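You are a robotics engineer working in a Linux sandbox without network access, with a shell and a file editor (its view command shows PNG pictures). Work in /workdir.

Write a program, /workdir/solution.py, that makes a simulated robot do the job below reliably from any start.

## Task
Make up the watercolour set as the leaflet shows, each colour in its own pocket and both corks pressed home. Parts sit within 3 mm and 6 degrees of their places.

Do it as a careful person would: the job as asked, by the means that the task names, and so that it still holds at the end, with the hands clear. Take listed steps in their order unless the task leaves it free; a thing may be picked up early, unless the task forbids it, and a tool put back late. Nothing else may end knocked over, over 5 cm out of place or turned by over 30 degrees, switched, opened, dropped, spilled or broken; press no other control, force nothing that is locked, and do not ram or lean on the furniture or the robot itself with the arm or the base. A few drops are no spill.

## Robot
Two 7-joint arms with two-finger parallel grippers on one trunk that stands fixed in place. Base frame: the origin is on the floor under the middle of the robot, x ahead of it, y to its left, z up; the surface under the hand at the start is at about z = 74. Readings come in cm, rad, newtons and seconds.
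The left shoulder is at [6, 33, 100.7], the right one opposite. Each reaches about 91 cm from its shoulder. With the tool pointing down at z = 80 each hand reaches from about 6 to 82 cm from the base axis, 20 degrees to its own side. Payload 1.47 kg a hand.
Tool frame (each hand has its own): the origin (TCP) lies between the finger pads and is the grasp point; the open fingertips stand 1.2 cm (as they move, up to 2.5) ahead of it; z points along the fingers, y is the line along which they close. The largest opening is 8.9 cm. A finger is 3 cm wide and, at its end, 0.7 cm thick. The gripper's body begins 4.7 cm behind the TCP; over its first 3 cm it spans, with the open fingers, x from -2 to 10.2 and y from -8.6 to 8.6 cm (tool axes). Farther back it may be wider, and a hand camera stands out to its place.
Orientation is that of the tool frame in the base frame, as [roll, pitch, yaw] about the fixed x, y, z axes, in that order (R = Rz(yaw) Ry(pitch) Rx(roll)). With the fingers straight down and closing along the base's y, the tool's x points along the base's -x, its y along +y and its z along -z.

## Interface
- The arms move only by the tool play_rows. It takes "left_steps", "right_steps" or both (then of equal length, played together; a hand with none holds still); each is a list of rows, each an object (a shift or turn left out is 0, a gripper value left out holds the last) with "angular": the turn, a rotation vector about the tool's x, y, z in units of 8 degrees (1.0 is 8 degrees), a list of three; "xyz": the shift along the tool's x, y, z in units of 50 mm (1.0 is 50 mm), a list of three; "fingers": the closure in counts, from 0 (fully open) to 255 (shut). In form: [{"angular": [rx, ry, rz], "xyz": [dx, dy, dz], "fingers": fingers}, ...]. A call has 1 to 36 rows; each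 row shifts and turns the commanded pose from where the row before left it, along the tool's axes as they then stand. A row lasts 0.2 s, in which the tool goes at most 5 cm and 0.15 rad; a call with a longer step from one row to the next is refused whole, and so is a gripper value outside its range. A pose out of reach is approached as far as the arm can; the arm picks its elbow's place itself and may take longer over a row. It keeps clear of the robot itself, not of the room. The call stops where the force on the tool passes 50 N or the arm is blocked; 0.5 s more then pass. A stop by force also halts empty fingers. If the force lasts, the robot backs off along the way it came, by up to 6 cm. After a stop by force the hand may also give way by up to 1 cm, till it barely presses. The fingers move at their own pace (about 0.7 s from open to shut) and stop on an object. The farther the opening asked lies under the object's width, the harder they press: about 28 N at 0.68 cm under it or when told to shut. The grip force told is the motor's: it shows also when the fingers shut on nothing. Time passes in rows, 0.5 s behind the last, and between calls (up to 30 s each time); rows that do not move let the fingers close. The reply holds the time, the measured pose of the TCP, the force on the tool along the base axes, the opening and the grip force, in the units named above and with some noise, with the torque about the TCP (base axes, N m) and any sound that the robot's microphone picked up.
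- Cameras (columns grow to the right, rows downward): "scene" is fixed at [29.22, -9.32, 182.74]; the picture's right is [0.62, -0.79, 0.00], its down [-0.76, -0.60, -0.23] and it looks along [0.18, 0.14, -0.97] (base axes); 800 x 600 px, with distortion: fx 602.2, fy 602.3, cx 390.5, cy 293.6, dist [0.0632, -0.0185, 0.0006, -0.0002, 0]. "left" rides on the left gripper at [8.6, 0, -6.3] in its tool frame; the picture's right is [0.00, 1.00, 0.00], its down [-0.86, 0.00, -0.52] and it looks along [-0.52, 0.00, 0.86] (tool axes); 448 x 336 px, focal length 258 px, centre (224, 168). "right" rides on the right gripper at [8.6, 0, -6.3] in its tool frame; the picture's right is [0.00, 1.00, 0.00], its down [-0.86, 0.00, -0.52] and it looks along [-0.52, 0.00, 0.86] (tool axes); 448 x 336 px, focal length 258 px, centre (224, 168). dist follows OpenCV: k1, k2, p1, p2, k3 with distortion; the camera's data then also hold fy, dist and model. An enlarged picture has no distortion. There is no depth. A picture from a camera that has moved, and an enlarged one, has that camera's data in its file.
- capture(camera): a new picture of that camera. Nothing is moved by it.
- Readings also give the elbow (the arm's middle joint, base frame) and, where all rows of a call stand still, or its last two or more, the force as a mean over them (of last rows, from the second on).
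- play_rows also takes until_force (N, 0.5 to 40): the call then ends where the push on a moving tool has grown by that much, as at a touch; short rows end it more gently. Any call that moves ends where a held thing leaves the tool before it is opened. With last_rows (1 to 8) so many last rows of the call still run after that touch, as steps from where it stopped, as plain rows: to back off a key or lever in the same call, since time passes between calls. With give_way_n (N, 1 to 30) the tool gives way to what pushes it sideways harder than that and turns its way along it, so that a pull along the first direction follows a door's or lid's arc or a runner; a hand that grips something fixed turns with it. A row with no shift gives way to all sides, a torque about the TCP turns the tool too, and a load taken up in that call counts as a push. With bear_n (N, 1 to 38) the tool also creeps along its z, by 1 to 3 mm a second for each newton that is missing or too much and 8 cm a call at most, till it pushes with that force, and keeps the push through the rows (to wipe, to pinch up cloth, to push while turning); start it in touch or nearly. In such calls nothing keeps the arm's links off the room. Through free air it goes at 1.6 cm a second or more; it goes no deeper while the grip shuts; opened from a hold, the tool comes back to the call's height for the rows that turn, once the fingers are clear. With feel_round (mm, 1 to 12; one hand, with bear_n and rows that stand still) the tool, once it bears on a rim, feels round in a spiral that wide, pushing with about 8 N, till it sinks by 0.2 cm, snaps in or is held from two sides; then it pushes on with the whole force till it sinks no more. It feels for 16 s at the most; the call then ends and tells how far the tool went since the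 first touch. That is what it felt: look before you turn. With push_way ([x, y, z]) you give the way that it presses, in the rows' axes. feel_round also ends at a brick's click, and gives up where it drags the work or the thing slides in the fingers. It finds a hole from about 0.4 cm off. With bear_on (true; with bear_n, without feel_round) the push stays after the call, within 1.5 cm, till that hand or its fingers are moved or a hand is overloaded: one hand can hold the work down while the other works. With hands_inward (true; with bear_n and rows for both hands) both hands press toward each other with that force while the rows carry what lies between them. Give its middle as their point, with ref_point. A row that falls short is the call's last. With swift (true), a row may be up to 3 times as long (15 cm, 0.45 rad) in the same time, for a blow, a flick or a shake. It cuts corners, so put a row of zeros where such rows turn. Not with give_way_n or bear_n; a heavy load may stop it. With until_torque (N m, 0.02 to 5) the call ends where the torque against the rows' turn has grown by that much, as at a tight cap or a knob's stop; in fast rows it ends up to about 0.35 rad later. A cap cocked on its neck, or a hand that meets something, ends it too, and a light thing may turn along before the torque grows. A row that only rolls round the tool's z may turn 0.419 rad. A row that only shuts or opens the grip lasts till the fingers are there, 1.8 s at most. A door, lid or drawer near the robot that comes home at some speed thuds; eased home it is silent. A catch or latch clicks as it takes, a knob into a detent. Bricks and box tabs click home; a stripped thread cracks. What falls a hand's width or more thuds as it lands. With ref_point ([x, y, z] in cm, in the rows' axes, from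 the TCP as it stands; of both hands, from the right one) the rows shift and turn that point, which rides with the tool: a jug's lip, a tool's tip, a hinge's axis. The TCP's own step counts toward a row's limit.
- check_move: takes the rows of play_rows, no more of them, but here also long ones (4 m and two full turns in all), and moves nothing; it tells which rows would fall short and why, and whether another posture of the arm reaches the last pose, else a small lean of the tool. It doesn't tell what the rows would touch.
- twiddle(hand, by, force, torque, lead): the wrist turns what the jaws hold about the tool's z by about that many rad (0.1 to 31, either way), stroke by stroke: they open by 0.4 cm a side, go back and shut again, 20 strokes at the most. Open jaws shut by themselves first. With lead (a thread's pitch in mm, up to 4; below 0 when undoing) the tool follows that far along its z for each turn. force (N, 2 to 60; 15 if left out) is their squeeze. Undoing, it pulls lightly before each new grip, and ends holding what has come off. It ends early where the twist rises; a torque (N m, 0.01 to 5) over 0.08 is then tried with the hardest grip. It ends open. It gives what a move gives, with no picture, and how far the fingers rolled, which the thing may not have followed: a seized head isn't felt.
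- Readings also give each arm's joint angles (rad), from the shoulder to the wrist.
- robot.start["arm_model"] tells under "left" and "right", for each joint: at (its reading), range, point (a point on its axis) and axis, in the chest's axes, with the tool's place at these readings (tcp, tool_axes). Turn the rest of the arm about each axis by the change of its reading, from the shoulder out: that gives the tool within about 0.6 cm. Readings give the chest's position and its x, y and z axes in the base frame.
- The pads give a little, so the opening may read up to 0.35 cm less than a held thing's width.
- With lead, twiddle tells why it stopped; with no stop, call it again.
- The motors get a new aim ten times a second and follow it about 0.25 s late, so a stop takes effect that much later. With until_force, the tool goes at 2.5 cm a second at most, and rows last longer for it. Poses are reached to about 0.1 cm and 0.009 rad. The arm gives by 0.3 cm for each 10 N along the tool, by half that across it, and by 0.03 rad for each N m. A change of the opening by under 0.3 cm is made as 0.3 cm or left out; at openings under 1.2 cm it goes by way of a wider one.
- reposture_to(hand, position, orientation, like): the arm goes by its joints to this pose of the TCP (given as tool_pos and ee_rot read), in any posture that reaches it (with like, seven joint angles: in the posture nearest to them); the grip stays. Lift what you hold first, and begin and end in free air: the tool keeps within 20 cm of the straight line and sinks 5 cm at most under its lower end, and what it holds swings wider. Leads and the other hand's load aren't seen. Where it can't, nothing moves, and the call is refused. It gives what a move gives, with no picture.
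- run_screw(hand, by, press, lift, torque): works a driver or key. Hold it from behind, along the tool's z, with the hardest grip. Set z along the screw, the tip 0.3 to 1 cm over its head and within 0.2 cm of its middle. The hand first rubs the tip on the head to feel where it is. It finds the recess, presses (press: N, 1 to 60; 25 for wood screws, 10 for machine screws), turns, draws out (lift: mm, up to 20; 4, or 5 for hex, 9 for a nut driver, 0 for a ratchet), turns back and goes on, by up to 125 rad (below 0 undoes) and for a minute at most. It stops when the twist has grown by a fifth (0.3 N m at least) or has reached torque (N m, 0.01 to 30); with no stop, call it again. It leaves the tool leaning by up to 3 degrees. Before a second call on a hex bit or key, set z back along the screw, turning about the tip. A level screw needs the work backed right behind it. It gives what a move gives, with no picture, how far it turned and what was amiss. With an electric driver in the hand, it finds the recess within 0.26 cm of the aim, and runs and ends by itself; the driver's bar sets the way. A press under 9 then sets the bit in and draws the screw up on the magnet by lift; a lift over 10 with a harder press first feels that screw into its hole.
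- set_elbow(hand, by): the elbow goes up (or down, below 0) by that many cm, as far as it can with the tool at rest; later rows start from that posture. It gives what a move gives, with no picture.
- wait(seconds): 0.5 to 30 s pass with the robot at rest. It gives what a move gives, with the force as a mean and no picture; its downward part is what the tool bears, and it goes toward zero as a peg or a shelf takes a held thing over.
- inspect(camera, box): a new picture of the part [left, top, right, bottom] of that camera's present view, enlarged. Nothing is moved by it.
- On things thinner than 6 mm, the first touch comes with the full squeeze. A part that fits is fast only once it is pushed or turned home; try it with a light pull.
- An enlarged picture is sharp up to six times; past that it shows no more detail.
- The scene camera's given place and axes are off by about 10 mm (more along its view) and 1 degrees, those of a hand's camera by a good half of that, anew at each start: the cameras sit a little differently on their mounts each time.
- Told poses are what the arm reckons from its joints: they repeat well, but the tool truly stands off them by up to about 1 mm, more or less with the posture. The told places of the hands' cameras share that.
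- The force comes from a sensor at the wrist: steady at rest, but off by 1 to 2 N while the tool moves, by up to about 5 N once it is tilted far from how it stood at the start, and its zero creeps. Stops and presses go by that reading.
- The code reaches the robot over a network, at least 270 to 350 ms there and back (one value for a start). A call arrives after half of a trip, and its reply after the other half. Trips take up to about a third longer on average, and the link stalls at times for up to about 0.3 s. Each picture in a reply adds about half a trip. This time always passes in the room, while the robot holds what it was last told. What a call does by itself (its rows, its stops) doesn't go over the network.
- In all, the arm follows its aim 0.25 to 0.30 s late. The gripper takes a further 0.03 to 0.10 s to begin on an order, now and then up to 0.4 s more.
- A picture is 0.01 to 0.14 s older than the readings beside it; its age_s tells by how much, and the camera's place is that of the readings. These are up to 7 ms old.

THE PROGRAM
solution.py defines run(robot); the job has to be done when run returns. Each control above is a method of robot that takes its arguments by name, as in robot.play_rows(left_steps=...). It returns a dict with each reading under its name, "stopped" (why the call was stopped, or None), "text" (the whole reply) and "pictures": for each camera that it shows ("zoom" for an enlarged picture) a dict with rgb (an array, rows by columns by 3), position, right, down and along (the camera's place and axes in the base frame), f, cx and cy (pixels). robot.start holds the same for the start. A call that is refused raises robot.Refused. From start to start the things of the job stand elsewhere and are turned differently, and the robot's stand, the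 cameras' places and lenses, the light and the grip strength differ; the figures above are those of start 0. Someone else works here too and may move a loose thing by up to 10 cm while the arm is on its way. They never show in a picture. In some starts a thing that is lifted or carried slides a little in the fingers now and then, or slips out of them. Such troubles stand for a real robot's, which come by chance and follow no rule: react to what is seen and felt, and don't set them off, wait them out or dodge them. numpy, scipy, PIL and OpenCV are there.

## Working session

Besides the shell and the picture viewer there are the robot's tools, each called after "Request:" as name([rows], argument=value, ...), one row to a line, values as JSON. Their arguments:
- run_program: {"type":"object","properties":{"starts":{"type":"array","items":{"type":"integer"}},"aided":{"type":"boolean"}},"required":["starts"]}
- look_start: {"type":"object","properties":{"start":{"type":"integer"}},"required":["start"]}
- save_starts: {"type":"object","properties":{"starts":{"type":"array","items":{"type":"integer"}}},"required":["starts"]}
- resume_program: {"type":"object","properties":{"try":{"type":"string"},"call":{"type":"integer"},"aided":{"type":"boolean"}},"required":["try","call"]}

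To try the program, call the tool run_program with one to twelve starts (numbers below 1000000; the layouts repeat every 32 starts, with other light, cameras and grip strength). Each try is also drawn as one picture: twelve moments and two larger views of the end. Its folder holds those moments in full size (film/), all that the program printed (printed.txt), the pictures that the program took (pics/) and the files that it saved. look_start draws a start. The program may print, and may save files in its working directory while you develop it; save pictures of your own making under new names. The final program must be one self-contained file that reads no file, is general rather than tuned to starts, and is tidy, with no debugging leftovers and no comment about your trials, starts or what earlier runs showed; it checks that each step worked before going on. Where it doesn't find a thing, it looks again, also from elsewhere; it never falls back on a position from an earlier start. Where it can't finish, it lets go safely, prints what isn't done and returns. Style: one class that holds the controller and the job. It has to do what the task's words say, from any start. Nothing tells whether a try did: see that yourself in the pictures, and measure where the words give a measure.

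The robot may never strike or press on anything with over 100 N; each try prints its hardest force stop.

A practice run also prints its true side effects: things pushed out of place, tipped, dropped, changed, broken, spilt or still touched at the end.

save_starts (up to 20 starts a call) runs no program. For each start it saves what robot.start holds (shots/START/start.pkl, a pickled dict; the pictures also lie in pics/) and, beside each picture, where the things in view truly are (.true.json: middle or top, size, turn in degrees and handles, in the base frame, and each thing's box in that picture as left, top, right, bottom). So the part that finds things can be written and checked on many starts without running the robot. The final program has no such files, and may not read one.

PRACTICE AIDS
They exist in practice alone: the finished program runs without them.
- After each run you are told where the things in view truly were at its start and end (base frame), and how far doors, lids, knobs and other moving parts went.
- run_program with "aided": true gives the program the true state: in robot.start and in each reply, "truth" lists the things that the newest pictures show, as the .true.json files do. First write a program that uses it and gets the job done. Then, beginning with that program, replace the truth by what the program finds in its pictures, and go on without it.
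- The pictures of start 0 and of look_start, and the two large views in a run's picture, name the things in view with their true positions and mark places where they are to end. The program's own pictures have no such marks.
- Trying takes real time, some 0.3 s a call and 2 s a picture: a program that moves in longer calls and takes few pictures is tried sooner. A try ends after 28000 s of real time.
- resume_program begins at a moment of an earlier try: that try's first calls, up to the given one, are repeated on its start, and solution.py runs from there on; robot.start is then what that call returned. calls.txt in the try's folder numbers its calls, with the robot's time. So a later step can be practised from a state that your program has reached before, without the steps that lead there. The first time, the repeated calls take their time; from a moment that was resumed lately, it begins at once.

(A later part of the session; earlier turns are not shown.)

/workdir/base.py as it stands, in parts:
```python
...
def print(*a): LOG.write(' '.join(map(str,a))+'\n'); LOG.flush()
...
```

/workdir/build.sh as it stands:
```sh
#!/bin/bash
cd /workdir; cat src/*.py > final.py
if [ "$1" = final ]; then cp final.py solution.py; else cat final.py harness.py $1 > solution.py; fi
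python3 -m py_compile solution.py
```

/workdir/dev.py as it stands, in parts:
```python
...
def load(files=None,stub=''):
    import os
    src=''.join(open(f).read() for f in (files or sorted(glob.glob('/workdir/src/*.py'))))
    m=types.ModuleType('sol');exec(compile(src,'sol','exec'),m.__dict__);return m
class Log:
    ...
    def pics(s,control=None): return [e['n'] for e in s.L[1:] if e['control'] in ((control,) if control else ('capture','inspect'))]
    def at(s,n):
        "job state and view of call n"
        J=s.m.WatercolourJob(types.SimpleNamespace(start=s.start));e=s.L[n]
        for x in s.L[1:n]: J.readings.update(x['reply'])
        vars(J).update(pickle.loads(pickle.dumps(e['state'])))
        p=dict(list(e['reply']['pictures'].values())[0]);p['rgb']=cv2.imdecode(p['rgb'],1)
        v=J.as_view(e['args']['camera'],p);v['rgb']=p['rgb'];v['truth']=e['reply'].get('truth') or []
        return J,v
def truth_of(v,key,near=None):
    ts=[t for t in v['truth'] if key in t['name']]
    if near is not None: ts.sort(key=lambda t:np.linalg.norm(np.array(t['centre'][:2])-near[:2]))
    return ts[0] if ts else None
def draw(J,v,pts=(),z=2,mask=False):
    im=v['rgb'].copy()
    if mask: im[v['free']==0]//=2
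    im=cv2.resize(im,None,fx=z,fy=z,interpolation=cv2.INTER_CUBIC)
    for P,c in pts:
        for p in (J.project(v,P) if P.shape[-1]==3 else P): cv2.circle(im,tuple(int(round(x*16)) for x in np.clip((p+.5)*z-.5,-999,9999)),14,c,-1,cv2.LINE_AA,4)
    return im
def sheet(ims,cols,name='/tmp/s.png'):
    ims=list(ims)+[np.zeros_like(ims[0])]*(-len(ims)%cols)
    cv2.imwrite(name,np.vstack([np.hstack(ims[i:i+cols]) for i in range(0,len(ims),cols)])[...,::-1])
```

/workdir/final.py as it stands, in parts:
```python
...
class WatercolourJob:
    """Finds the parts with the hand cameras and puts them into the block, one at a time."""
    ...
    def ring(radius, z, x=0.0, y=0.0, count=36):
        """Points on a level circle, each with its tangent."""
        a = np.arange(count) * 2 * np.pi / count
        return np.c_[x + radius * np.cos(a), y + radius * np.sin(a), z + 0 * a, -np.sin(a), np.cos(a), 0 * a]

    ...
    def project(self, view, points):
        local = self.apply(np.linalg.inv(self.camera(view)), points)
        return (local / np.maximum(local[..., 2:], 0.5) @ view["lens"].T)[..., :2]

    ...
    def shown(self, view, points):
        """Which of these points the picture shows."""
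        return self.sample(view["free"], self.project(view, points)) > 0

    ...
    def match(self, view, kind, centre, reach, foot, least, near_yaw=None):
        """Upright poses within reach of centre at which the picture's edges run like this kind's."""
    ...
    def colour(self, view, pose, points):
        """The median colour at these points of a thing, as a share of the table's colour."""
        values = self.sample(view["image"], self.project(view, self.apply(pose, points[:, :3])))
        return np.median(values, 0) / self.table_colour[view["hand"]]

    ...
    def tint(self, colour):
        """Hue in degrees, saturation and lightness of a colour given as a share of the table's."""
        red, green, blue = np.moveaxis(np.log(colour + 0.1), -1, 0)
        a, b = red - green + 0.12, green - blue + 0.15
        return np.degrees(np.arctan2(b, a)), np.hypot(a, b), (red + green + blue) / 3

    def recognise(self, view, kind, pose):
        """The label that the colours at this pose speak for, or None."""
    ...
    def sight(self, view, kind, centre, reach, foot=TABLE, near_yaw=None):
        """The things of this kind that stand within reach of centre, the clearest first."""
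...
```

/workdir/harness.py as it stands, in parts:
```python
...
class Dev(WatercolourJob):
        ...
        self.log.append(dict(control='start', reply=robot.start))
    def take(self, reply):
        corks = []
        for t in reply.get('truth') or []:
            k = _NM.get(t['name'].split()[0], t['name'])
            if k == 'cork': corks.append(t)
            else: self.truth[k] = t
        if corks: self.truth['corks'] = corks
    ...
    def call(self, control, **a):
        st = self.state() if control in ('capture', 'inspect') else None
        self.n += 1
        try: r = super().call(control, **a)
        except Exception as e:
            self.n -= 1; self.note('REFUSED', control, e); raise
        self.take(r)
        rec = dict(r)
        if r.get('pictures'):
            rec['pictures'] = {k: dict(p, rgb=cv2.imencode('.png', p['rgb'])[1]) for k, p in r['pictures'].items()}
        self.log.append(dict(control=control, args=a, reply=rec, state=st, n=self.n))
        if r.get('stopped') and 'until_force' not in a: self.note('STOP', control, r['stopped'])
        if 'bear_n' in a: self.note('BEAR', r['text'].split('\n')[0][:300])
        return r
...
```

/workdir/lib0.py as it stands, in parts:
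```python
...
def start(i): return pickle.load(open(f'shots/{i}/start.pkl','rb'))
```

Request:
run_program(starts=[0,2], aided=true)

```text
start 0: the program crashed; ended at 0 s after 0 calls; force stops 0; side effects: none; picture: runs/013_start0/film.png
truly, at the start (base frame, cm): beech paint block middle [50.7, -6.5, 76.1], turned 100.0 degrees; yellow paint pan middle [69.2, 8.4, 74.9], turned -95.0 degrees; orange paint pan middle [68.7, 20.5, 74.9], turned -88.0 degrees; red paint pan middle [48.4, 22.7, 74.9], turned -2.0 degrees; pink paint pan middle [54.9, 38.1, 74.9], turned 128.0 degrees; purple paint pan middle [37.3, 21.3, 74.9], turned 136.0 degrees; blue paint pan middle [35.7, 0.2, 74.9], turned 96.0 degrees; green paint pan middle [57.2, 15.5, 74.9], turned 107.0 degrees; black paint pan middle [63.6, 34.4, 74.9], turned -101.0 degrees; teal water jar middle [64.0, 1.1, 76.0], turned 179.0 degrees; grey water jar middle [40.2, -31.2, 76.0], turned -14.0 degrees; mixing dish middle [42.2, -46.0, 74.9], turned 98.0 degrees; wash brush middle [56.0, -30.9, 80.9], turned -73.0 degrees; cork stopper middle [68.6, -9.8, 75.0], turned 78.0 degrees; cork stopper middle [36.6, -9.6, 75.0], turned 64.0 degrees; drilled brush block middle [56.0, -30.9, 75.5], turned -73.0 degrees
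truly, at the end (base frame, cm): beech paint block middle [50.7, -6.5, 76.1], turned 100.0 degrees; yellow paint pan middle [69.2, 8.4, 74.9], turned -95.0 degrees; orange paint pan middle [68.7, 20.5, 74.9], turned -88.0 degrees; red paint pan middle [48.4, 22.7, 74.9], turned -2.0 degrees; pink paint pan middle [54.9, 38.1, 74.9], turned 128.0 degrees; purple paint pan middle [37.3, 21.3, 74.9], turned 136.0 degrees; blue paint pan middle [35.7, 0.2, 74.9], turned 96.0 degrees; green paint pan middle [57.2, 15.5, 74.9], turned 107.0 degrees; black paint pan middle [63.6, 34.4, 74.9], turned -101.0 degrees; teal water jar middle [64.0, 1.1, 76.0], turned 179.0 degrees; grey water jar middle [40.2, -31.2, 76.0], turned -14.0 degrees; mixing dish middle [42.2, -46.0, 74.9], turned 98.0 degrees; wash brush middle [56.0, -30.9, 80.9], turned -73.0 degrees; cork stopper middle [68.6, -9.8, 75.0], turned 78.0 degrees; cork stopper middle [36.6, -9.6, 75.0], turned 64.0 degrees; drilled brush block middle [56.0, -30.9, 75.5], turned -73.0 degrees
Traceback (most recent call last):
  File "solution.py", line 1715, in run
    job = Dev(robot)
  File "solution.py", line 1648, in __init__
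    super().__init__(robot); self.take(robot.start)
                             ~~~~~~~~~^^^^^^^^^^^^^
  File "solution.py", line 1685, in f
    try: r = base(self, *a, **k)
             ~~~~^^^^^^^^^^^^^^^
TypeError: WatercolourJob.take() missing 4 required positional arguments: 'hand', 'stance', 'inside', and 'width'

start 2: the program crashed; ended at 0 s after 0 calls; force stops 0; side effects: none; picture: runs/013_start2/film.png
truly, at the start (base frame, cm): beech paint block middle [57.4, 4.3, 76.1], turned -176.0 degrees; yellow paint pan middle [45.4, 34.6, 74.9], turned -104.0 degrees; orange paint pan middle [63.8, 18.1, 74.9], turned -67.0 degrees; red paint pan middle [63.5, 30.2, 74.9], turned 151.0 degrees; pink paint pan middle [46.5, 21.3, 74.9], turned 9.0 degrees; purple paint pan middle [49.2, -9.5, 74.9], turned 57.0 degrees; blue paint pan middle [60.3, 37.8, 74.9], turned 113.0 degrees; green paint pan middle [40.9, 18.6, 74.9], turned 28.0 degrees; black paint pan middle [46.6, 48.4, 74.9], turned 173.0 degrees; teal water jar middle [52.5, -16.6, 76.0], turned 16.0 degrees; grey water jar middle [40.9, -15.2, 76.0], turned -135.0 degrees; mixing dish middle [61.7, -9.2, 74.9], turned -80.0 degrees; wash brush middle [61.0, -22.5, 80.9], turned -122.0 degrees; cork stopper middle [47.9, -45.4, 75.0], turned 131.0 degrees; cork stopper middle [70.0, -42.1, 75.0], turned -157.0 degrees; drilled brush block middle [61.0, -22.5, 75.5], turned -122.0 degrees
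truly, at the end (base frame, cm): beech paint block middle [57.4, 4.3, 76.1], turned -176.0 degrees; yellow paint pan middle [45.4, 34.6, 74.9], turned -104.0 degrees; orange paint pan middle [63.8, 18.1, 74.9], turned -67.0 degrees; red paint pan middle [63.5, 30.2, 74.9], turned 151.0 degrees; pink paint pan middle [46.5, 21.3, 74.9], turned 9.0 degrees; purple paint pan middle [49.2, -9.5, 74.9], turned 57.0 degrees; blue paint pan middle [60.3, 37.8, 74.9], turned 113.0 degrees; green paint pan middle [40.9, 18.6, 74.9], turned 28.0 degrees; black paint pan middle [46.6, 48.4, 74.9], turned 173.0 degrees; teal water jar middle [52.5, -16.6, 76.0], turned 16.0 degrees; grey water jar middle [40.9, -15.2, 76.0], turned -135.0 degrees; mixing dish middle [61.7, -9.2, 74.9], turned -80.0 degrees; wash brush middle [61.0, -22.5, 80.9], turned -122.0 degrees; cork stopper middle [47.9, -45.4, 75.0], turned 131.0 degrees; cork stopper middle [70.0, -42.1, 75.0], turned -157.0 degrees; drilled brush block middle [61.0, -22.5, 75.5], turned -122.0 degrees
Traceback (most recent call last):
  File "solution.py", line 1715, in run
    job = Dev(robot)
  File "solution.py", line 1648, in __init__
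    super().__init__(robot); self.take(robot.start)
                             ~~~~~~~~~^^^^^^^^^^^^^
  File "solution.py", line 1685, in f
    try: r = base(self, *a, **k)
             ~~~~^^^^^^^^^^^^^^^
TypeError: WatercolourJob.take() missing 4 required positional arguments: 'hand', 'stance', 'inside', and 'width'
```

```bash
cd /workdir && sed -i 's/self.take(robot.start)/self.take_truth(robot.start)/; s/def take(self, reply)/def take_truth(self, reply)/; s/self.take(r)/self.take_truth(r)/' harness.py && grep -n "take" harness.py && ./build.sh drop.py
```

```text
16:        super().__init__(robot); self.take_truth(robot.start)
18:    def take_truth(self, reply):
38:        self.take_truth(r)
76:_wrap('take', lambda s, r, n, h, *a: (n, r, s.opening(h)))
```

Request:
run_program(starts=[0,2], aided=true)

```text
start 0: the program ran to its end; ended at 2992 s after 1112 calls; force stops 0; side effects: none; picture: runs/014_start0/film.png
truly, at the start (base frame, cm): beech paint block middle [50.7, -6.5, 76.1], turned 100.0 degrees; yellow paint pan middle [69.2, 8.4, 74.9], turned -95.0 degrees; orange paint pan middle [68.7, 20.5, 74.9], turned -88.0 degrees; red paint pan middle [48.4, 22.7, 74.9], turned -2.0 degrees; pink paint pan middle [54.9, 38.1, 74.9], turned 128.0 degrees; purple paint pan middle [37.3, 21.3, 74.9], turned 136.0 degrees; blue paint pan middle [35.7, 0.2, 74.9], turned 96.0 degrees; green paint pan middle [57.2, 15.5, 74.9], turned 107.0 degrees; black paint pan middle [63.6, 34.4, 74.9], turned -101.0 degrees; teal water jar middle [64.0, 1.1, 76.0], turned 179.0 degrees; grey water jar middle [40.2, -31.2, 76.0], turned -14.0 degrees; mixing dish middle [42.2, -46.0, 74.9], turned 98.0 degrees; wash brush middle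 [56.0, -30.9, 80.9], turned -73.0 degrees; cork stopper middle [68.6, -9.8, 75.0], turned 78.0 degrees; cork stopper middle [36.6, -9.6, 75.0], turned 64.0 degrees; drilled brush block middle [56.0, -30.9, 75.5], turned -73.0 degrees
truly, at the end (base frame, cm): beech paint block middle [50.7, -6.4, 76.1], turned 100.0 degrees; yellow paint pan middle [39.0, -20.1, 74.9], turned -158.0 degrees; orange paint pan middle [48.7, -14.5, 76.7], turned -80.0 degrees; red paint pan middle [48.0, -10.5, 76.7], turned -80.0 degrees; pink paint pan middle [45.7, -33.4, 75.3], turned 167.0 degrees; purple paint pan middle [37.3, 21.3, 74.9], turned 136.0 degrees; blue paint pan middle [35.7, 0.2, 74.9], turned 96.0 degrees; green paint pan middle [57.2, 15.5, 74.9], turned 107.0 degrees; black paint pan middle [54.1, -5.5, 76.7], turned 100.0 degrees; teal water jar middle [46.3, -1.5, 77.8], turned 114.0 degrees; grey water jar middle [39.3, -29.9, 75.9], turned -99.0 degrees; mixing dish middle [56.4, -16.2, 77.5], turned 171.0 degrees; wash brush middle [38.2, -10.9, 74.6], turned 157.0 degrees; cork stopper middle [46.3, -1.5, 80.0], turned 68.0 degrees; cork stopper middle [36.5, -9.5, 75.1], turned 64.0 degrees; drilled brush block middle [55.3, -31.1, 75.5], turned -72.0 degrees

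start 2: the program ran to its end; ended at 526 s after 256 calls; force stops 0; side effects: ps pink is still touched; picture: runs/014_start2/film.png
truly, at the start (base frame, cm): beech paint block middle [57.4, 4.3, 76.1], turned -176.0 degrees; yellow paint pan middle [45.4, 34.6, 74.9], turned -104.0 degrees; orange paint pan middle [63.8, 18.1, 74.9], turned -67.0 degrees; red paint pan middle [63.5, 30.2, 74.9], turned 151.0 degrees; pink paint pan middle [46.5, 21.3, 74.9], turned 9.0 degrees; purple paint pan middle [49.2, -9.5, 74.9], turned 57.0 degrees; blue paint pan middle [60.3, 37.8, 74.9], turned 113.0 degrees; green paint pan middle [40.9, 18.6, 74.9], turned 28.0 degrees; black paint pan middle [46.6, 48.4, 74.9], turned 173.0 degrees; teal water jar middle [52.5, -16.6, 76.0], turned 16.0 degrees; grey water jar middle [40.9, -15.2, 76.0], turned -135.0 degrees; mixing dish middle [61.7, -9.2, 74.9], turned -80.0 degrees; wash brush middle [61.0, -22.5, 80.9], turned -122.0 degrees; cork stopper middle [47.9, -45.4, 75.0], turned 131.0 degrees; cork stopper middle [70.0, -42.1, 75.0], turned -157.0 degrees; drilled brush block middle [61.0, -22.5, 75.5], turned -122.0 degrees
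truly, at the end (base frame, cm): beech paint block middle [57.4, 4.3, 76.1], turned -176.0 degrees; yellow paint pan middle [54.0, 17.4, 74.9], turned -18.0 degrees; orange paint pan middle [63.8, 18.1, 74.9], turned -67.0 degrees; red paint pan middle [63.5, 30.2, 74.9], turned 151.0 degrees; pink paint pan middle [48.9, 0.5, 88.3], turned 118.0 degrees; purple paint pan middle [49.2, -9.5, 74.9], turned 57.0 degrees; blue paint pan middle [60.3, 37.8, 74.9], turned 113.0 degrees; green paint pan middle [40.9, 18.6, 74.9], turned 28.0 degrees; teal water jar middle [52.5, -16.6, 76.0], turned 16.0 degrees; grey water jar middle [40.9, -15.2, 76.0], turned -135.0 degrees; mixing dish middle [61.7, -9.2, 74.9], turned -80.0 degrees; wash brush middle [61.0, -22.5, 80.9], turned -122.0 degrees; cork stopper middle [47.9, -45.4, 75.0], turned 131.0 degrees; drilled brush block middle [61.0, -22.5, 75.5], turned -122.0 degrees; leaflet middle [88.3, 11.3, 87.3], turned -95.0 degrees
y_rows", **{hand + "_steps": rows}, **options)["stopped"]
              ~~~~~~~~~^^^^^^^^^^^^^^^^^^^^^^^^^^^^^^^^^^^^^^^^^^^^^^^^^^^
  File "solution.py", line 1667, in call
    try: r = super().call(control, **a)
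             ~~~~~~~~~~~~^^^^^^^^^^^^^^
  File "solution.py", line 240, in call
    reply = getattr(self.robot, control)(**arguments)
           ~~~~~~~~~~~~^^
Refused: row 1 steps farther than a row can; nothing moved
```

```bash
cd /workdir; sed -n '/survey/,$p' runs/014_start0/out.txt | grep -vE "stands\?|locate_block|observe|locate_load|lowered" | cut -c1-330 | head -70
```

```text
[44 104s] survey
[44 104s] plan yellow pan {cost:0.35 hand:left grasp:{turn:1.57 tilt:0.00 height:0.95 ahead:0.00 width:2.60} play:1.40 heading:-0.09 put_heading:0.17 goal:None}
[50 124s]   take yellow pan True 2.61
[50 124s] pick yellow pan True 2.61 (yellow pan <0.00 0.00 3.44 y-90.0 t0.0>)
[52 129s] DROP yellow pan True [45.85 -4.85 82.79 -1.1   1.22]
[53 130s] holding LOST 3.40
[56 136s]   spots ((0.76 [47.79 -8.33 77.5 ]) (0.64 [53.29 -5.83 78.4 ]) (0.60 [26.54 -0.33 75.8 ]) (0.58 [ 48.29 -11.08  78.4 ]))
[57 146s]     travel FAILED left [ 50.  48. 108.   0.   0.] [ 47.94  -7.94 103.37  -0.77   0.32] (0.84 0.94 -0.40 0.43 -2.78 -1.49 3.05)
[59 154s]     get_ready left (-1.84 0.47 1.82 1.75 -0.46 1.52 0.04)
[66 171s]     travel FAILED right [ 39.39 -13.29  84.3    0.53   1.15] [ 39.39 -13.28  90.34   0.53   1.15] (-1.82 0.74 2.07 2.95 -2.88 0.56 2.28)
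[66 171s]     fit yellow pan 0.85 [47.92 -8.38 77.48] [0. 0. 1.]
[66 171s]   examine yellow pan [47.79 -8.33 77.5 ] ([47.92 -8.38 77.48] [0. 0. 1.]) T[48.0, -8.4, 77.5] y-178.0 t0 z[76.6, 78.4]
[66 171s]   turn plan {cost:2.86 hand:right stance:[47.82 -8.38 79.5   0.04  0.05] upright:0.05 inside:<-0.05 0.00 2.92 y0.0 t3.0> width:3.60 play:2.00 goal:[ 40.38 -31.95  76.92  -0.37   0.05]}
[71 186s]   take yellow pan True 3.60
[72 190s]     travel FAILED right [ 40.38 -31.95  79.72  -0.37   0.05] [ 40.74 -31.85  80.62  -0.37   0.06] (-2.00 0.26 1.96 2.71 -0.50 0.54 0.78)
[75 194s]   set_down yellow pan <40.90 -31.89 77.68 y-21.3 t0.2> T[40.8, -31.8, 78.9] y159.0 t0 z[78.0, 79.8]
[75 194s] retrieve yellow pan True 35.49
[77 196s]   spots ((0.71 [ 39.81 -31.87  75.3 ]) (0.62 [ 48.06 -11.87  77.5 ]) (0.58 [ 42.56 -32.37  75.3 ]) (0.56 [ 49.31 -19.12  77.9 ]))
[85 225s]     fit yellow pan 0.19 [ 40.61 -31.63  74.9 ] [-0.  0.  1.]
[85 225s]   examine yellow pan [ 39.81 -31.87  75.3 ] None T[40.8, -31.8, 78.9] y159.0 t0 z[78.0, 79.8]
[86 229s]     travel FAILED right [43.93 -3.03 84.3  -1.13  1.15] [ 34.26 -35.74  91.59   0.65   1.15] (0.00 -1.58 -1.78 3.16 -0.87 0.75 -1.04)
[87 230s]     travel FAILED right [ 50.18 -12.61  89.18  -0.33   0.  ] [ 34.26 -35.77  91.57   0.65   1.15] (0.00 -1.58 -1.78 3.16 -0.87 0.75 -1.04)
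[88 231s]     travel FAILED right [42.25 -9.86 87.68 -0.33  0.73] [ 34.26 -35.76  91.56   0.65   1.15] (-0.01 -1.58 -1.78 3.16 -0.87 0.75 -1.05)
[90 234s]     fit yellow pan 0.62 [ 47.76 -11.9   77.72] [ 0.16  0.06 -0.99]
[90 234s]   examine yellow pan [ 48.06 -11.87  77.5 ] ([ 47.76 -11.9   77.72] [ 0.16  0.06 -0.99]) T[40.8, -31.8, 78.9] y159.0 t0 z[78.0, 79.8]
[90 234s]   turn plan {cost:19.91 hand:right stance:[ 48.88 -11.76  79.93   0.13  -0.47] upright:2.50 inside:<-0.54 0.00 1.76 y-90.0 t36.7> width:2.60 play:2.00 goal:[ 38.7  -31.3   77.4   -0.37   0.89]}
[95 249s]     holding LOST 3.40
[96 250s]   take yellow pan False 3.40
[96 250s] retrieve yellow pan True 48.56
[98 253s]   spots ((0.73 [ 55.52 -13.04  77.5 ]) (0.62 [ 56.02 -16.79  77.5 ]) (0.57 [54.77 -9.29 77.5 ]) (0.56 [30.27 -7.04 75.8 ]))
[106 282s]     fit yellow pan 0.43 [ 55.36 -13.29  75.62] [-0.  0.  1.]
[106 282s]   examine yellow pan [ 55.52 -13.04  77.5 ] None T[40.8, -31.8, 78.9] y159.0 t0 z[78.0, 79.8]
[109 295s]     travel FAILED right [53.28 -7.42 84.3  -1.29  1.15] [ 54.64 -12.22  91.42  -1.28   0.67] (0.68 1.17 -0.05 0.58 2.56 -1.65 -1.17)
[113 304s]     fit yellow pan 0.48 [ 56.46 -17.41  75.38] [ 0.16 -0.13 -0.98]
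[113 304s]   examine yellow pan [ 56.02 -16.79  77.5 ] None T[40.8, -31.8, 78.9] y159.0 t0 z[78.0, 79.8]
[114 312s]     travel FAILED right [ 55.69 -11.34  89.18  -1.15   0.  ] [ 54.74 -12.28  91.6   -1.     0.14] (-2.63 -0.82 3.05 0.99 3.06 -1.31 -1.67)
[115 314s]     travel FAILED right [50.76 -0.39 84.3  -1.15  1.15] [52.37 -5.56 91.58 -1.08  0.71] (-2.26 -1.22 2.82 0.51 2.75 -1.62 -1.30)
[116 318s]     travel FAILED right [56.79 -8.31 89.18  0.45  0.  ] [55.37 -7.52 91.57  0.01  0.22] (-2.57 -0.73 3.08 1.12 3.04 -1.11 -2.58)
[117 320s]     travel FAILED right [ 45.99 -13.56  84.3    0.45   1.15] [ 50.36 -10.72  91.57   0.25   0.71] (-1.74 -0.12 2.46 2.25 2.12 -0.29 -1.72)
[117 320s]   examine yellow pan [54.77 -9.29 77.5 ] None T[40.8, -31.8, 78.9] y159.0 t0 z[78.0, 79.8]
[120 328s]     travel FAILED right [32.52 -7.   87.48  0.02  0.  ] [31.76 -6.49 91.5  -0.04  0.09] (-2.21 -0.18 3.07 1.97 3.06 -0.94 -2.20)
[123 334s]       STOP play_rows stopped in row 8 (right hand): the arm was blocked (arm near the robot's body); the commanded pose is now the measured one
[123 334s]     travel FAILED right [ 30.74 -16.79  82.6    1.62   1.15] [26.03 -9.81 91.46  0.46  0.85] (0.50 -0.68 0.99 2.84 2.55 -0.28 -1.55)
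[123 334s]     fit yellow pan 0.36 [32.35 -5.48 75.54] [ 0.17  0.42 -0.89]
[123 334s]   examine yellow pan [30.27 -7.04 75.8 ] None T[40.8, -31.8, 78.9] y159.0 t0 z[78.0, 79.8]
[124 339s]   travel FAILED right [ 48.09 -10.41  98.47   1.37   0.31] [ 46.96 -10.33  98.35   1.32   0.34] (2.73 -1.39 -1.11 1.72 1.81 -1.65 -3.06)
[126 343s]   spots ((0.75 [ 55.44 -13.45  77.5 ]) (0.69 [ 56.19 -16.95  77.5 ]) (0.61 [ 49.69 -17.7   78.4 ]) (0.60 [ 38.94 -33.45  74.9 ]))
[129 357s]     travel FAILED right [46.73 -8.4  85.2  -1.26  1.15] [ 48.87 -15.85  91.49  -1.26   0.41] (3.05 -0.97 -1.92 1.54 1.97 -1.65 -0.60)
[132 364s]     travel FAILED right [ 40.48 -20.93  85.2    0.34   1.15] [ 40.48 -20.94  85.85   0.34   1.15] (2.42 -1.01 -2.14 3.06 0.06 -1.66 -0.85)
[132 364s]     fit yellow pan 0.48 [ 50.28 -17.41  78.  ] [-0.99 -0.13  0.  ]
[132 364s]   examine yellow pan [ 49.69 -17.7   78.4 ] None T[40.8, -31.8, 78.9] y159.0 t0 z[78.0, 79.8]
[135 374s]     travel FAILED right [ 32.23 -26.36  81.7   -0.81   1.15] [ 35.12 -26.84  91.57  -1.14   0.97] (3.06 -0.63 -2.02 2.41 2.00 -1.65 -0.11)
[138 382s]     travel FAILED right [ 39.09 -43.21  81.7    1.59   1.15] [ 40.03 -38.68  91.61   0.85   0.63] (1.69 -1.96 -0.93 2.45 1.75 -1.65 -3.06)
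[138 382s]     fit yellow pan 0.61 [ 40.74 -31.57  75.38] [-0.93  0.36 -0.06]
[138 382s]   examine yellow pan [ 38.94 -33.45  74.9 ] ([ 40.74 -31.57  75.38] [-0.93  0.36 -0.06]) T[40.8, -31.8, 78.9] y159.0 t0 z[78.0, 79.8]
[138 382s]   turn plan {cost:4.38 hand:right stance:[ 39.62 -31.15  77.12  -0.36   0.89] upright:-0.74 inside:<0.01 0.00 2.69 y-0.0 t42.4> width:3.60 play:2.00 goal:[ 41.31 -32.31  76.99  -0.37  -0.37]}
[143 394s]   take yellow pan True 3.76
[147 406s]   set_down yellow pan <40.30 -31.97 74.93 y-21.2 t21.4> T[43.4, -36.2, 75.3] y-32.0 t90 z[74.0, 76.6]
[147 406s] retrieve yellow pan True 79.12
[149 410s]   spots ((0.79 [ 43.29 -36.05  75.3 ]) (0.61 [ 48.04 -11.55  77.5 ]) (0.55 [ 48.79 -37.05  75.3 ]) (0.53 [ 19.54 -43.55  75.3 ]))
[156 435s]     travel FAILED right [ 35.95 -42.47  82.1    0.72   1.15] [ 38.65 -40.06  91.61   0.71   0.81] (1.42 -2.02 -0.97 2.59 1.76 -1.46 -3.06)
[156 435s]     fit yellow pan 0.74 [ 43.38 -36.1   75.3 ] [ 0.66 -0.75 -0.  ]
[156 435s]   examine yellow pan [ 43.29 -36.05  75.3 ] ([ 43.38 -36.1   75.3 ] [ 0.66 -0.75 -0.  ]) T[43.4, -36.2, 75.3] y-32.0 t90 z[74.0, 76.6]
[156 435s]   turn plan {cost:4.04 hand:right stance:[ 44.24 -37.06  76.98  -0.84  -0.37] upright:1.20 inside:<-1.44 0.00 2.35 y0.0 t69.0> width:3.60 play:2.00 goal:[ 41.62 -36.33  77.    -0.09   0.89]}
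[161 449s]   take yellow pan True 3.60
[165 457s]   set_down yellow pan <42.56 -36.43 77.16 y-5.0 t18.1> T[45.6, -36.4, 74.9] y-24.0 t180 z[74.0, 75.9]
[165 457s] retrieve yellow pan True 89.50
[167 461s]   spots ((0.70 [ 45.86 -36.2   74.9 ]) (0.59 [ 39.86 -31.95  75.8 ]) (0.57 [ 25.61 -23.95  75.8 ]) (0.54 [ 48.86 -27.95  75.3 ]))
[174 485s]     travel FAILED right [ 38.53 -42.63  81.7    0.72   1.15] [ 38.86 -40.88  91.47   0.52   1.04] (1.02 -1.95 -1.14 2.74 1.75 -1.04 -3.06)
[174 485s]     fit yellow pan 0.74 [ 45.69 -36.37  74.9 ] [-0.  0. -1.]
```

```bash
cd /workdir && head -24 runs/014_start0/out.txt | cut -c1-200; cat > t32.py <<'EOF'
from dev import *
from scipy.spatial.transform import Rotation as R
m=load();G=Log('014_start0',m);J=m.WatercolourJob(types.SimpleNamespace(start=G.start))
print(G.start['arm_model']['left'])
pickle.dump(([ {k:(v if k!='reply' else {a:b for a,b in v.items() if a not in('pictures','truth')}) for k,v in e.items() if k!='state'} for e in G.L[1:]],G.start),open('/tmp/calls.pkl','wb'))
for e in G.L[1:130]:
    if e['control']=='play_rows' and ('short' in e['reply']['text'] or 'limit' in e['reply']['text']): print(e['n'],e['reply']['text'].split('\n')[0][:400])
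EOF
python3 t32.py
```

```text
[2 7s] get_ready left (-1.83 0.47 1.82 1.75 -0.46 1.52 0.04)
[4 14s] get_ready right (-1.84 0.47 1.82 1.75 -0.45 1.51 0.03)
[34 86s]   get_ready right (-1.82 0.48 1.82 1.75 -0.47 1.53 0.04)
[44 104s] cpu 23.03
[44 104s] block <50.58 -6.48 74.00 y99.6 t0.0> T[50.7, -6.5, 76.1] y100.0 t0 z[74.0, 78.2]
[44 104s] leaflet <78.00 6.50 74.00 y-9.0 t0.0> T[87.6, 4.9, 87.3] y-98.0 t0 z[74.0, 100.5]
[44 104s] left [-0.44  0.38 -0.9 ] [ 0.17 -1.08  1.06] [159.5  137.08 107.39]
[44 104s] right [-0.01 -0.46 -1.05] [-0.13  1.73 -0.07] [149.69 122.96  91.46]
[44 104s] yellow pan <69.10 8.39 74.00 y85.1 t0.0> T[69.2, 8.4, 74.9] y-95.0 t0 z[74.0, 75.8]
[44 104s] orange pan <68.68 20.46 74.00 y91.3 t0.0> T[68.7, 20.5, 74.9] y-88.0 t0 z[74.0, 75.8]
[44 104s] red pan <48.21 22.89 74.00 y-1.2 t0.0> T[48.4, 22.7, 74.9] y-2.0 t0 z[74.0, 75.8]
[44 104s] pink pan <54.63 38.27 74.00 y127.6 t0.0> T[54.9, 38.1, 74.9] y128.0 t0 z[74.0, 75.8]
[44 104s] purple pan <37.42 21.49 74.00 y137.2 t0.0> T[37.3, 21.3, 74.9] y136.0 t0 z[74.0, 75.8]
[44 104s] blue pan <35.61 0.28 74.00 y96.3 t0.0> T[35.7, 0.2, 74.9] y96.0 t0 z[74.0, 75.8]
[44 104s] green pan <57.11 15.45 74.00 y106.9 t0.0> T[57.2, 15.5, 74.9] y107.0 t0 z[74.0, 75.8]
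[44 104s] black pan <63.56 34.47 74.00 y78.5 t0.0> T[63.6, 34.4, 74.9] y-101.0 t0 z[74.0, 75.8]
[44 104s] teal jar <63.88 1.13 74.00 y-6.6 t0.0> T[64.0, 1.1, 76.0] y179.0 t0 z[74.0, 78.0]
[44 104s] grey jar <63.57 32.70 74.00 y1.6 t0.0> T[40.2, -31.2, 76.0] y-14.0 t0 z[74.0, 78.0]
[44 104s] first cork <68.61 -9.78 74.00 y-5.1 t0.0> T[68.6, -9.8, 75.0] y78.0 t0 z[74.0, 76.1] | T[36.6, -9.6, 75.0] y64.0 t0 z[74.0, 76.1]
[44 104s] second cork <36.67 -9.58 74.00 y-11.1 t0.0> T[68.6, -9.8, 75.0] y78.0 t0 z[74.0, 76.1] | T[36.6, -9.6, 75.0] y64.0 t0 z[74.0, 76.1]
[44 104s] dish <42.17 -45.82 74.00 y0.4 t0.0> T[42.2, -46.0, 74.9] y98.0 t0 z[74.0, 75.9]
[44 104s] brush None T[56.0, -30.9, 80.9] y-73.0 t0 z[74.6, 87.2]
[44 104s] holder <56.06 -30.68 74.00 y16.5 t0.0> T[56.0, -30.9, 75.5] y-73.0 t0 z[74.0, 77.0]
[44 104s] survey
{'at': [1.07233, -0.46688, -0.40352, 2.09317, -0.17855, 1.48266, -2.41588], 'range': [[-3.05433, 3.05433], [-2.02458, 2.05949], [-3.05433, 3.05433], [-0.05236, 3.15905], [-3.05433, 3.05433], [-1.65806, 3.10669], [-3.05433, 3.05433]], 'point': [[6.0, 33.0, 0.0], [6.0, 33.0, 0.0], [-0.31, 44.58, 26.16], [3.57, 41.78, 28.34], [30.54, 19.78, 32.97], [30.54, 19.78, 32.97], [36.25, 14.74, 23.28]], 'axis': [[0.0, 0.0, -1.0], [0.8783, 0.4781, 0.0], [0.2152, -0.3954, -0.893], [0.6401, 0.7477, -0.1768], [-0.7465, 0.6597, 0.0867], [0.6622, 0.7494, 0.0002], [-0.0011, 0.0007, 1.0]], 'slides': [False, False, False, False, False, False, False], 'tcp': [36.26, 14.73, 8.3], 'tool_axes': [[-1.0, -0.0021, -0.0011], [-0.0021, 1.0, -0.0007], [0.0011, -0.0007, -1.0]]}
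57 t: 145.7
58 t: 146.9
66 t: 171.1
86 t: 228.6
87 t: 229.8
88 t: 231.2
109 t: 294.9
114 t: 312.0
115 t: 314.3
116 t: 317.6
117 t: 319.9
120 t: 327.6
123 t: 334.4
124 t: 338.6
129 t: 356.7
```

```bash
cd /workdir && cat > t33.py <<'EOF'
from dev import *
m=load();G=Log('014_start0',m);ns=G.pics()[:8];J,_=G.at(G.pics()[9]);ims=[]
for n in ns:
    v=G.at(n)[1];t=truth_of(v,'grey')
    for c in ([40.2,-31.2],[63.5,33]):
      if J.shown(v,np.array([[*c,78]]))[0]:
        for sc,p in J.match(v,'jar',np.array(c),3,74,0.3)[:1]:
            z=[J.tint(J.colour(v,p,J.ring(r,4.0))) for r in (1.58,0.7)]
            print(n,c,'%.2f'%sc,p[:2,3],J.recognise(v,'jar',p),np.array(z).ravel(),[(s['label'],round(s['merit'],2)) for s in J.sight(v,'jar',np.array(c),3)])
        im=draw(J,v,z=4);u=np.clip((J.project(v,np.array([*c,77]))*4).astype(int),100,[1692,1244]);ims.append(im[u[1]-100:u[1]+100,u[0]-100:u[0]+100])
sheet(ims,4)
EOF
python3 t33.py; grep -A3 -E "^t: 145.7|^t: 171.1" runs/014_start0/*.txt | head; python3 -c "
import pickle
C,s=pickle.load(open('/tmp/calls.pkl','rb'))
for e in C:
    if e['n'] in (57,66,109): print(e['reply']['text'][:1500])
"
```

```text
6 [63.5, 33] 0.61 [63.2  34.35] grey jar [51.85  0.04  0.18 10.23  0.03 -0.67] [('grey jar', np.float64(0.31))]
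8 [63.5, 33] 0.56 [64.4 33.9] grey jar [ 81.79   0.03   0.25 -44.63   0.02  -0.33] [('grey jar', np.float64(0.39))]
10 [63.5, 33] 0.63 [63.8  31.05] grey jar [ 61.78   0.11   0.03 -15.34   0.02  -0.75] [('grey jar', np.float64(0.37))]
12 [63.5, 33] 0.57 [62.6 31.5] grey jar [ 25.85   0.06   0.22 -73.62   0.06  -0.4 ] [('grey jar', np.float64(0.36))]
15 [40.2, -31.2] 0.95 [ 40.05 -30.75] grey jar [-117.76    0.09    0.63   57.58    0.05   -0.93] [('grey jar', np.float64(0.48))]
t: 145.7
left_tool_pos: [48.05, -8.03, 103.42]
left_ee_rot: [3.139, -0.316, -0.77]
left_contact_force: [-0.5, -0.3, -0.1]
left_moment: [0.02, -0.05, 0.02]
left_opening: 8.88
left_grasp_force: 0.2
left_joint angles: [0.845, 0.935, -0.403, 0.431, -2.78, -1.487, 3.049]
left_elbow: [25.1, 14.6, 114.2]
left hand out of reach, approached as far as the arm can: row 2 (row 2: the arm is stretched; short by 1.5 cm and 0.0 rad)
right_tool_pos: [50.04, -48.01, 107.97]
right_ee_rot: [-3.138, 0.002, 0.002]
right_contact_force: [0.2, 0.0, 0.1]
right_moment: [0.01, 0.03, -0.01]
right_opening: 8.88
right_grasp_force: 0.1
right_joint angles: [-1.82, 0.483, 1.812, 1.744, -0.466, 1.529, 0.042]
right_elbow: [7.79, -46.4, 127.19]
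left joints allow a turn about the tool's z of: [5.934, -0.175]
chest position: [-0.01, -0.01, 100.69]
chest axes: [[1.0, 0.0, 0.0], [0.0, 1.0, 0.0], [0.0, 0.0, 1.0]]
t: 171.1
left_tool_pos: [49.97, 47.93, 107.94]
left_ee_rot: [-3.138, -0.002, 0.002]
left_contact_force: [0.0, 0.2, 0.1]
left_moment: [-0.03, 0.01, -0.01]
left_opening: 8.88
left_grasp_force: 0.1
left_joint angles: [-1.84, 0.471, 1.824, 1.754, -0.459, 1.518, 0.04]
left_elbow: [7.7, 46.1, 127.41]
right_tool_pos: [39.39, -13.28, 90.3]
right_ee_rot: [3.14, -1.154, 0.536]
right_contact_force: [2.6, 1.3, 0.3]
right_moment: [-0.1, 0.19, 0.03]
right_opening: 8.88
right_grasp_force: 0.0
right_joint angles: [-1.817, 0.745, 2.066, 2.951, -2.883, 0.562, 2.281]
right_elbow: [6.08, -51.59, 123.89]
right hand out of reach, approached as far as the arm can: row 11 (row 11: the arm would meet the robot's body; short by 2.4 cm and 0.0 rad)
right joints allow a turn about the tool's z of: [0.0, -5.934]
chest position: [-0.01, -0.01, 100.69]
chest axes: [[1.0, 0.0, 0.0], [0.0, 1.0, 0.0], [0.0, 0.0, 1.0]]
t: 294.9
left_tool_pos: [49.95, 47.99, 107.96]
left_ee_rot: [-3.138, -0.002, 0.003]
left_contact_force: [0.3, 0.1, 0.2]
left_moment: [-0.02, 0.06, 0.0]
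left_opening: 8.88
left_grasp_force: 0.1
left_joint angles: [-1.841, 0.471, 1.824, 1.754, -0.459, 1.518, 0.04]
left_elbow: [7.7, 46.11, 127.43]
right_tool_pos: [54.64, -12.21, 91.36]
right_ee_rot: [-3.138, -0.673, -1.285]
right_contact_force: [0.7, 0.5, -1.1]
right_moment: [-0.15, 0.05, -0.1]
right_opening: 8.88
right_grasp_force: 0.2
right_joint angles: [0.681, 1.171, -0.049, 0.578, 2.562, -1.651, -1.171]
right_elbow: [28.71, -14.91, 107.3]
right hand out of reach, approached as far as the arm can: row 7 (row 7: joint 6 at its end (1 is at the shoulder); short by 1.0 cm and 0.105 rad)
right joints allow a turn about the tool's z of: [4.363, -1.92]
chest position: [-0.01, -0.01, 100.69]
chest axes: [[1.0, 0.0001, 0.0], [-0.0001, 1.0, 0.0], [0.0, 0.0, 1.0]]
```

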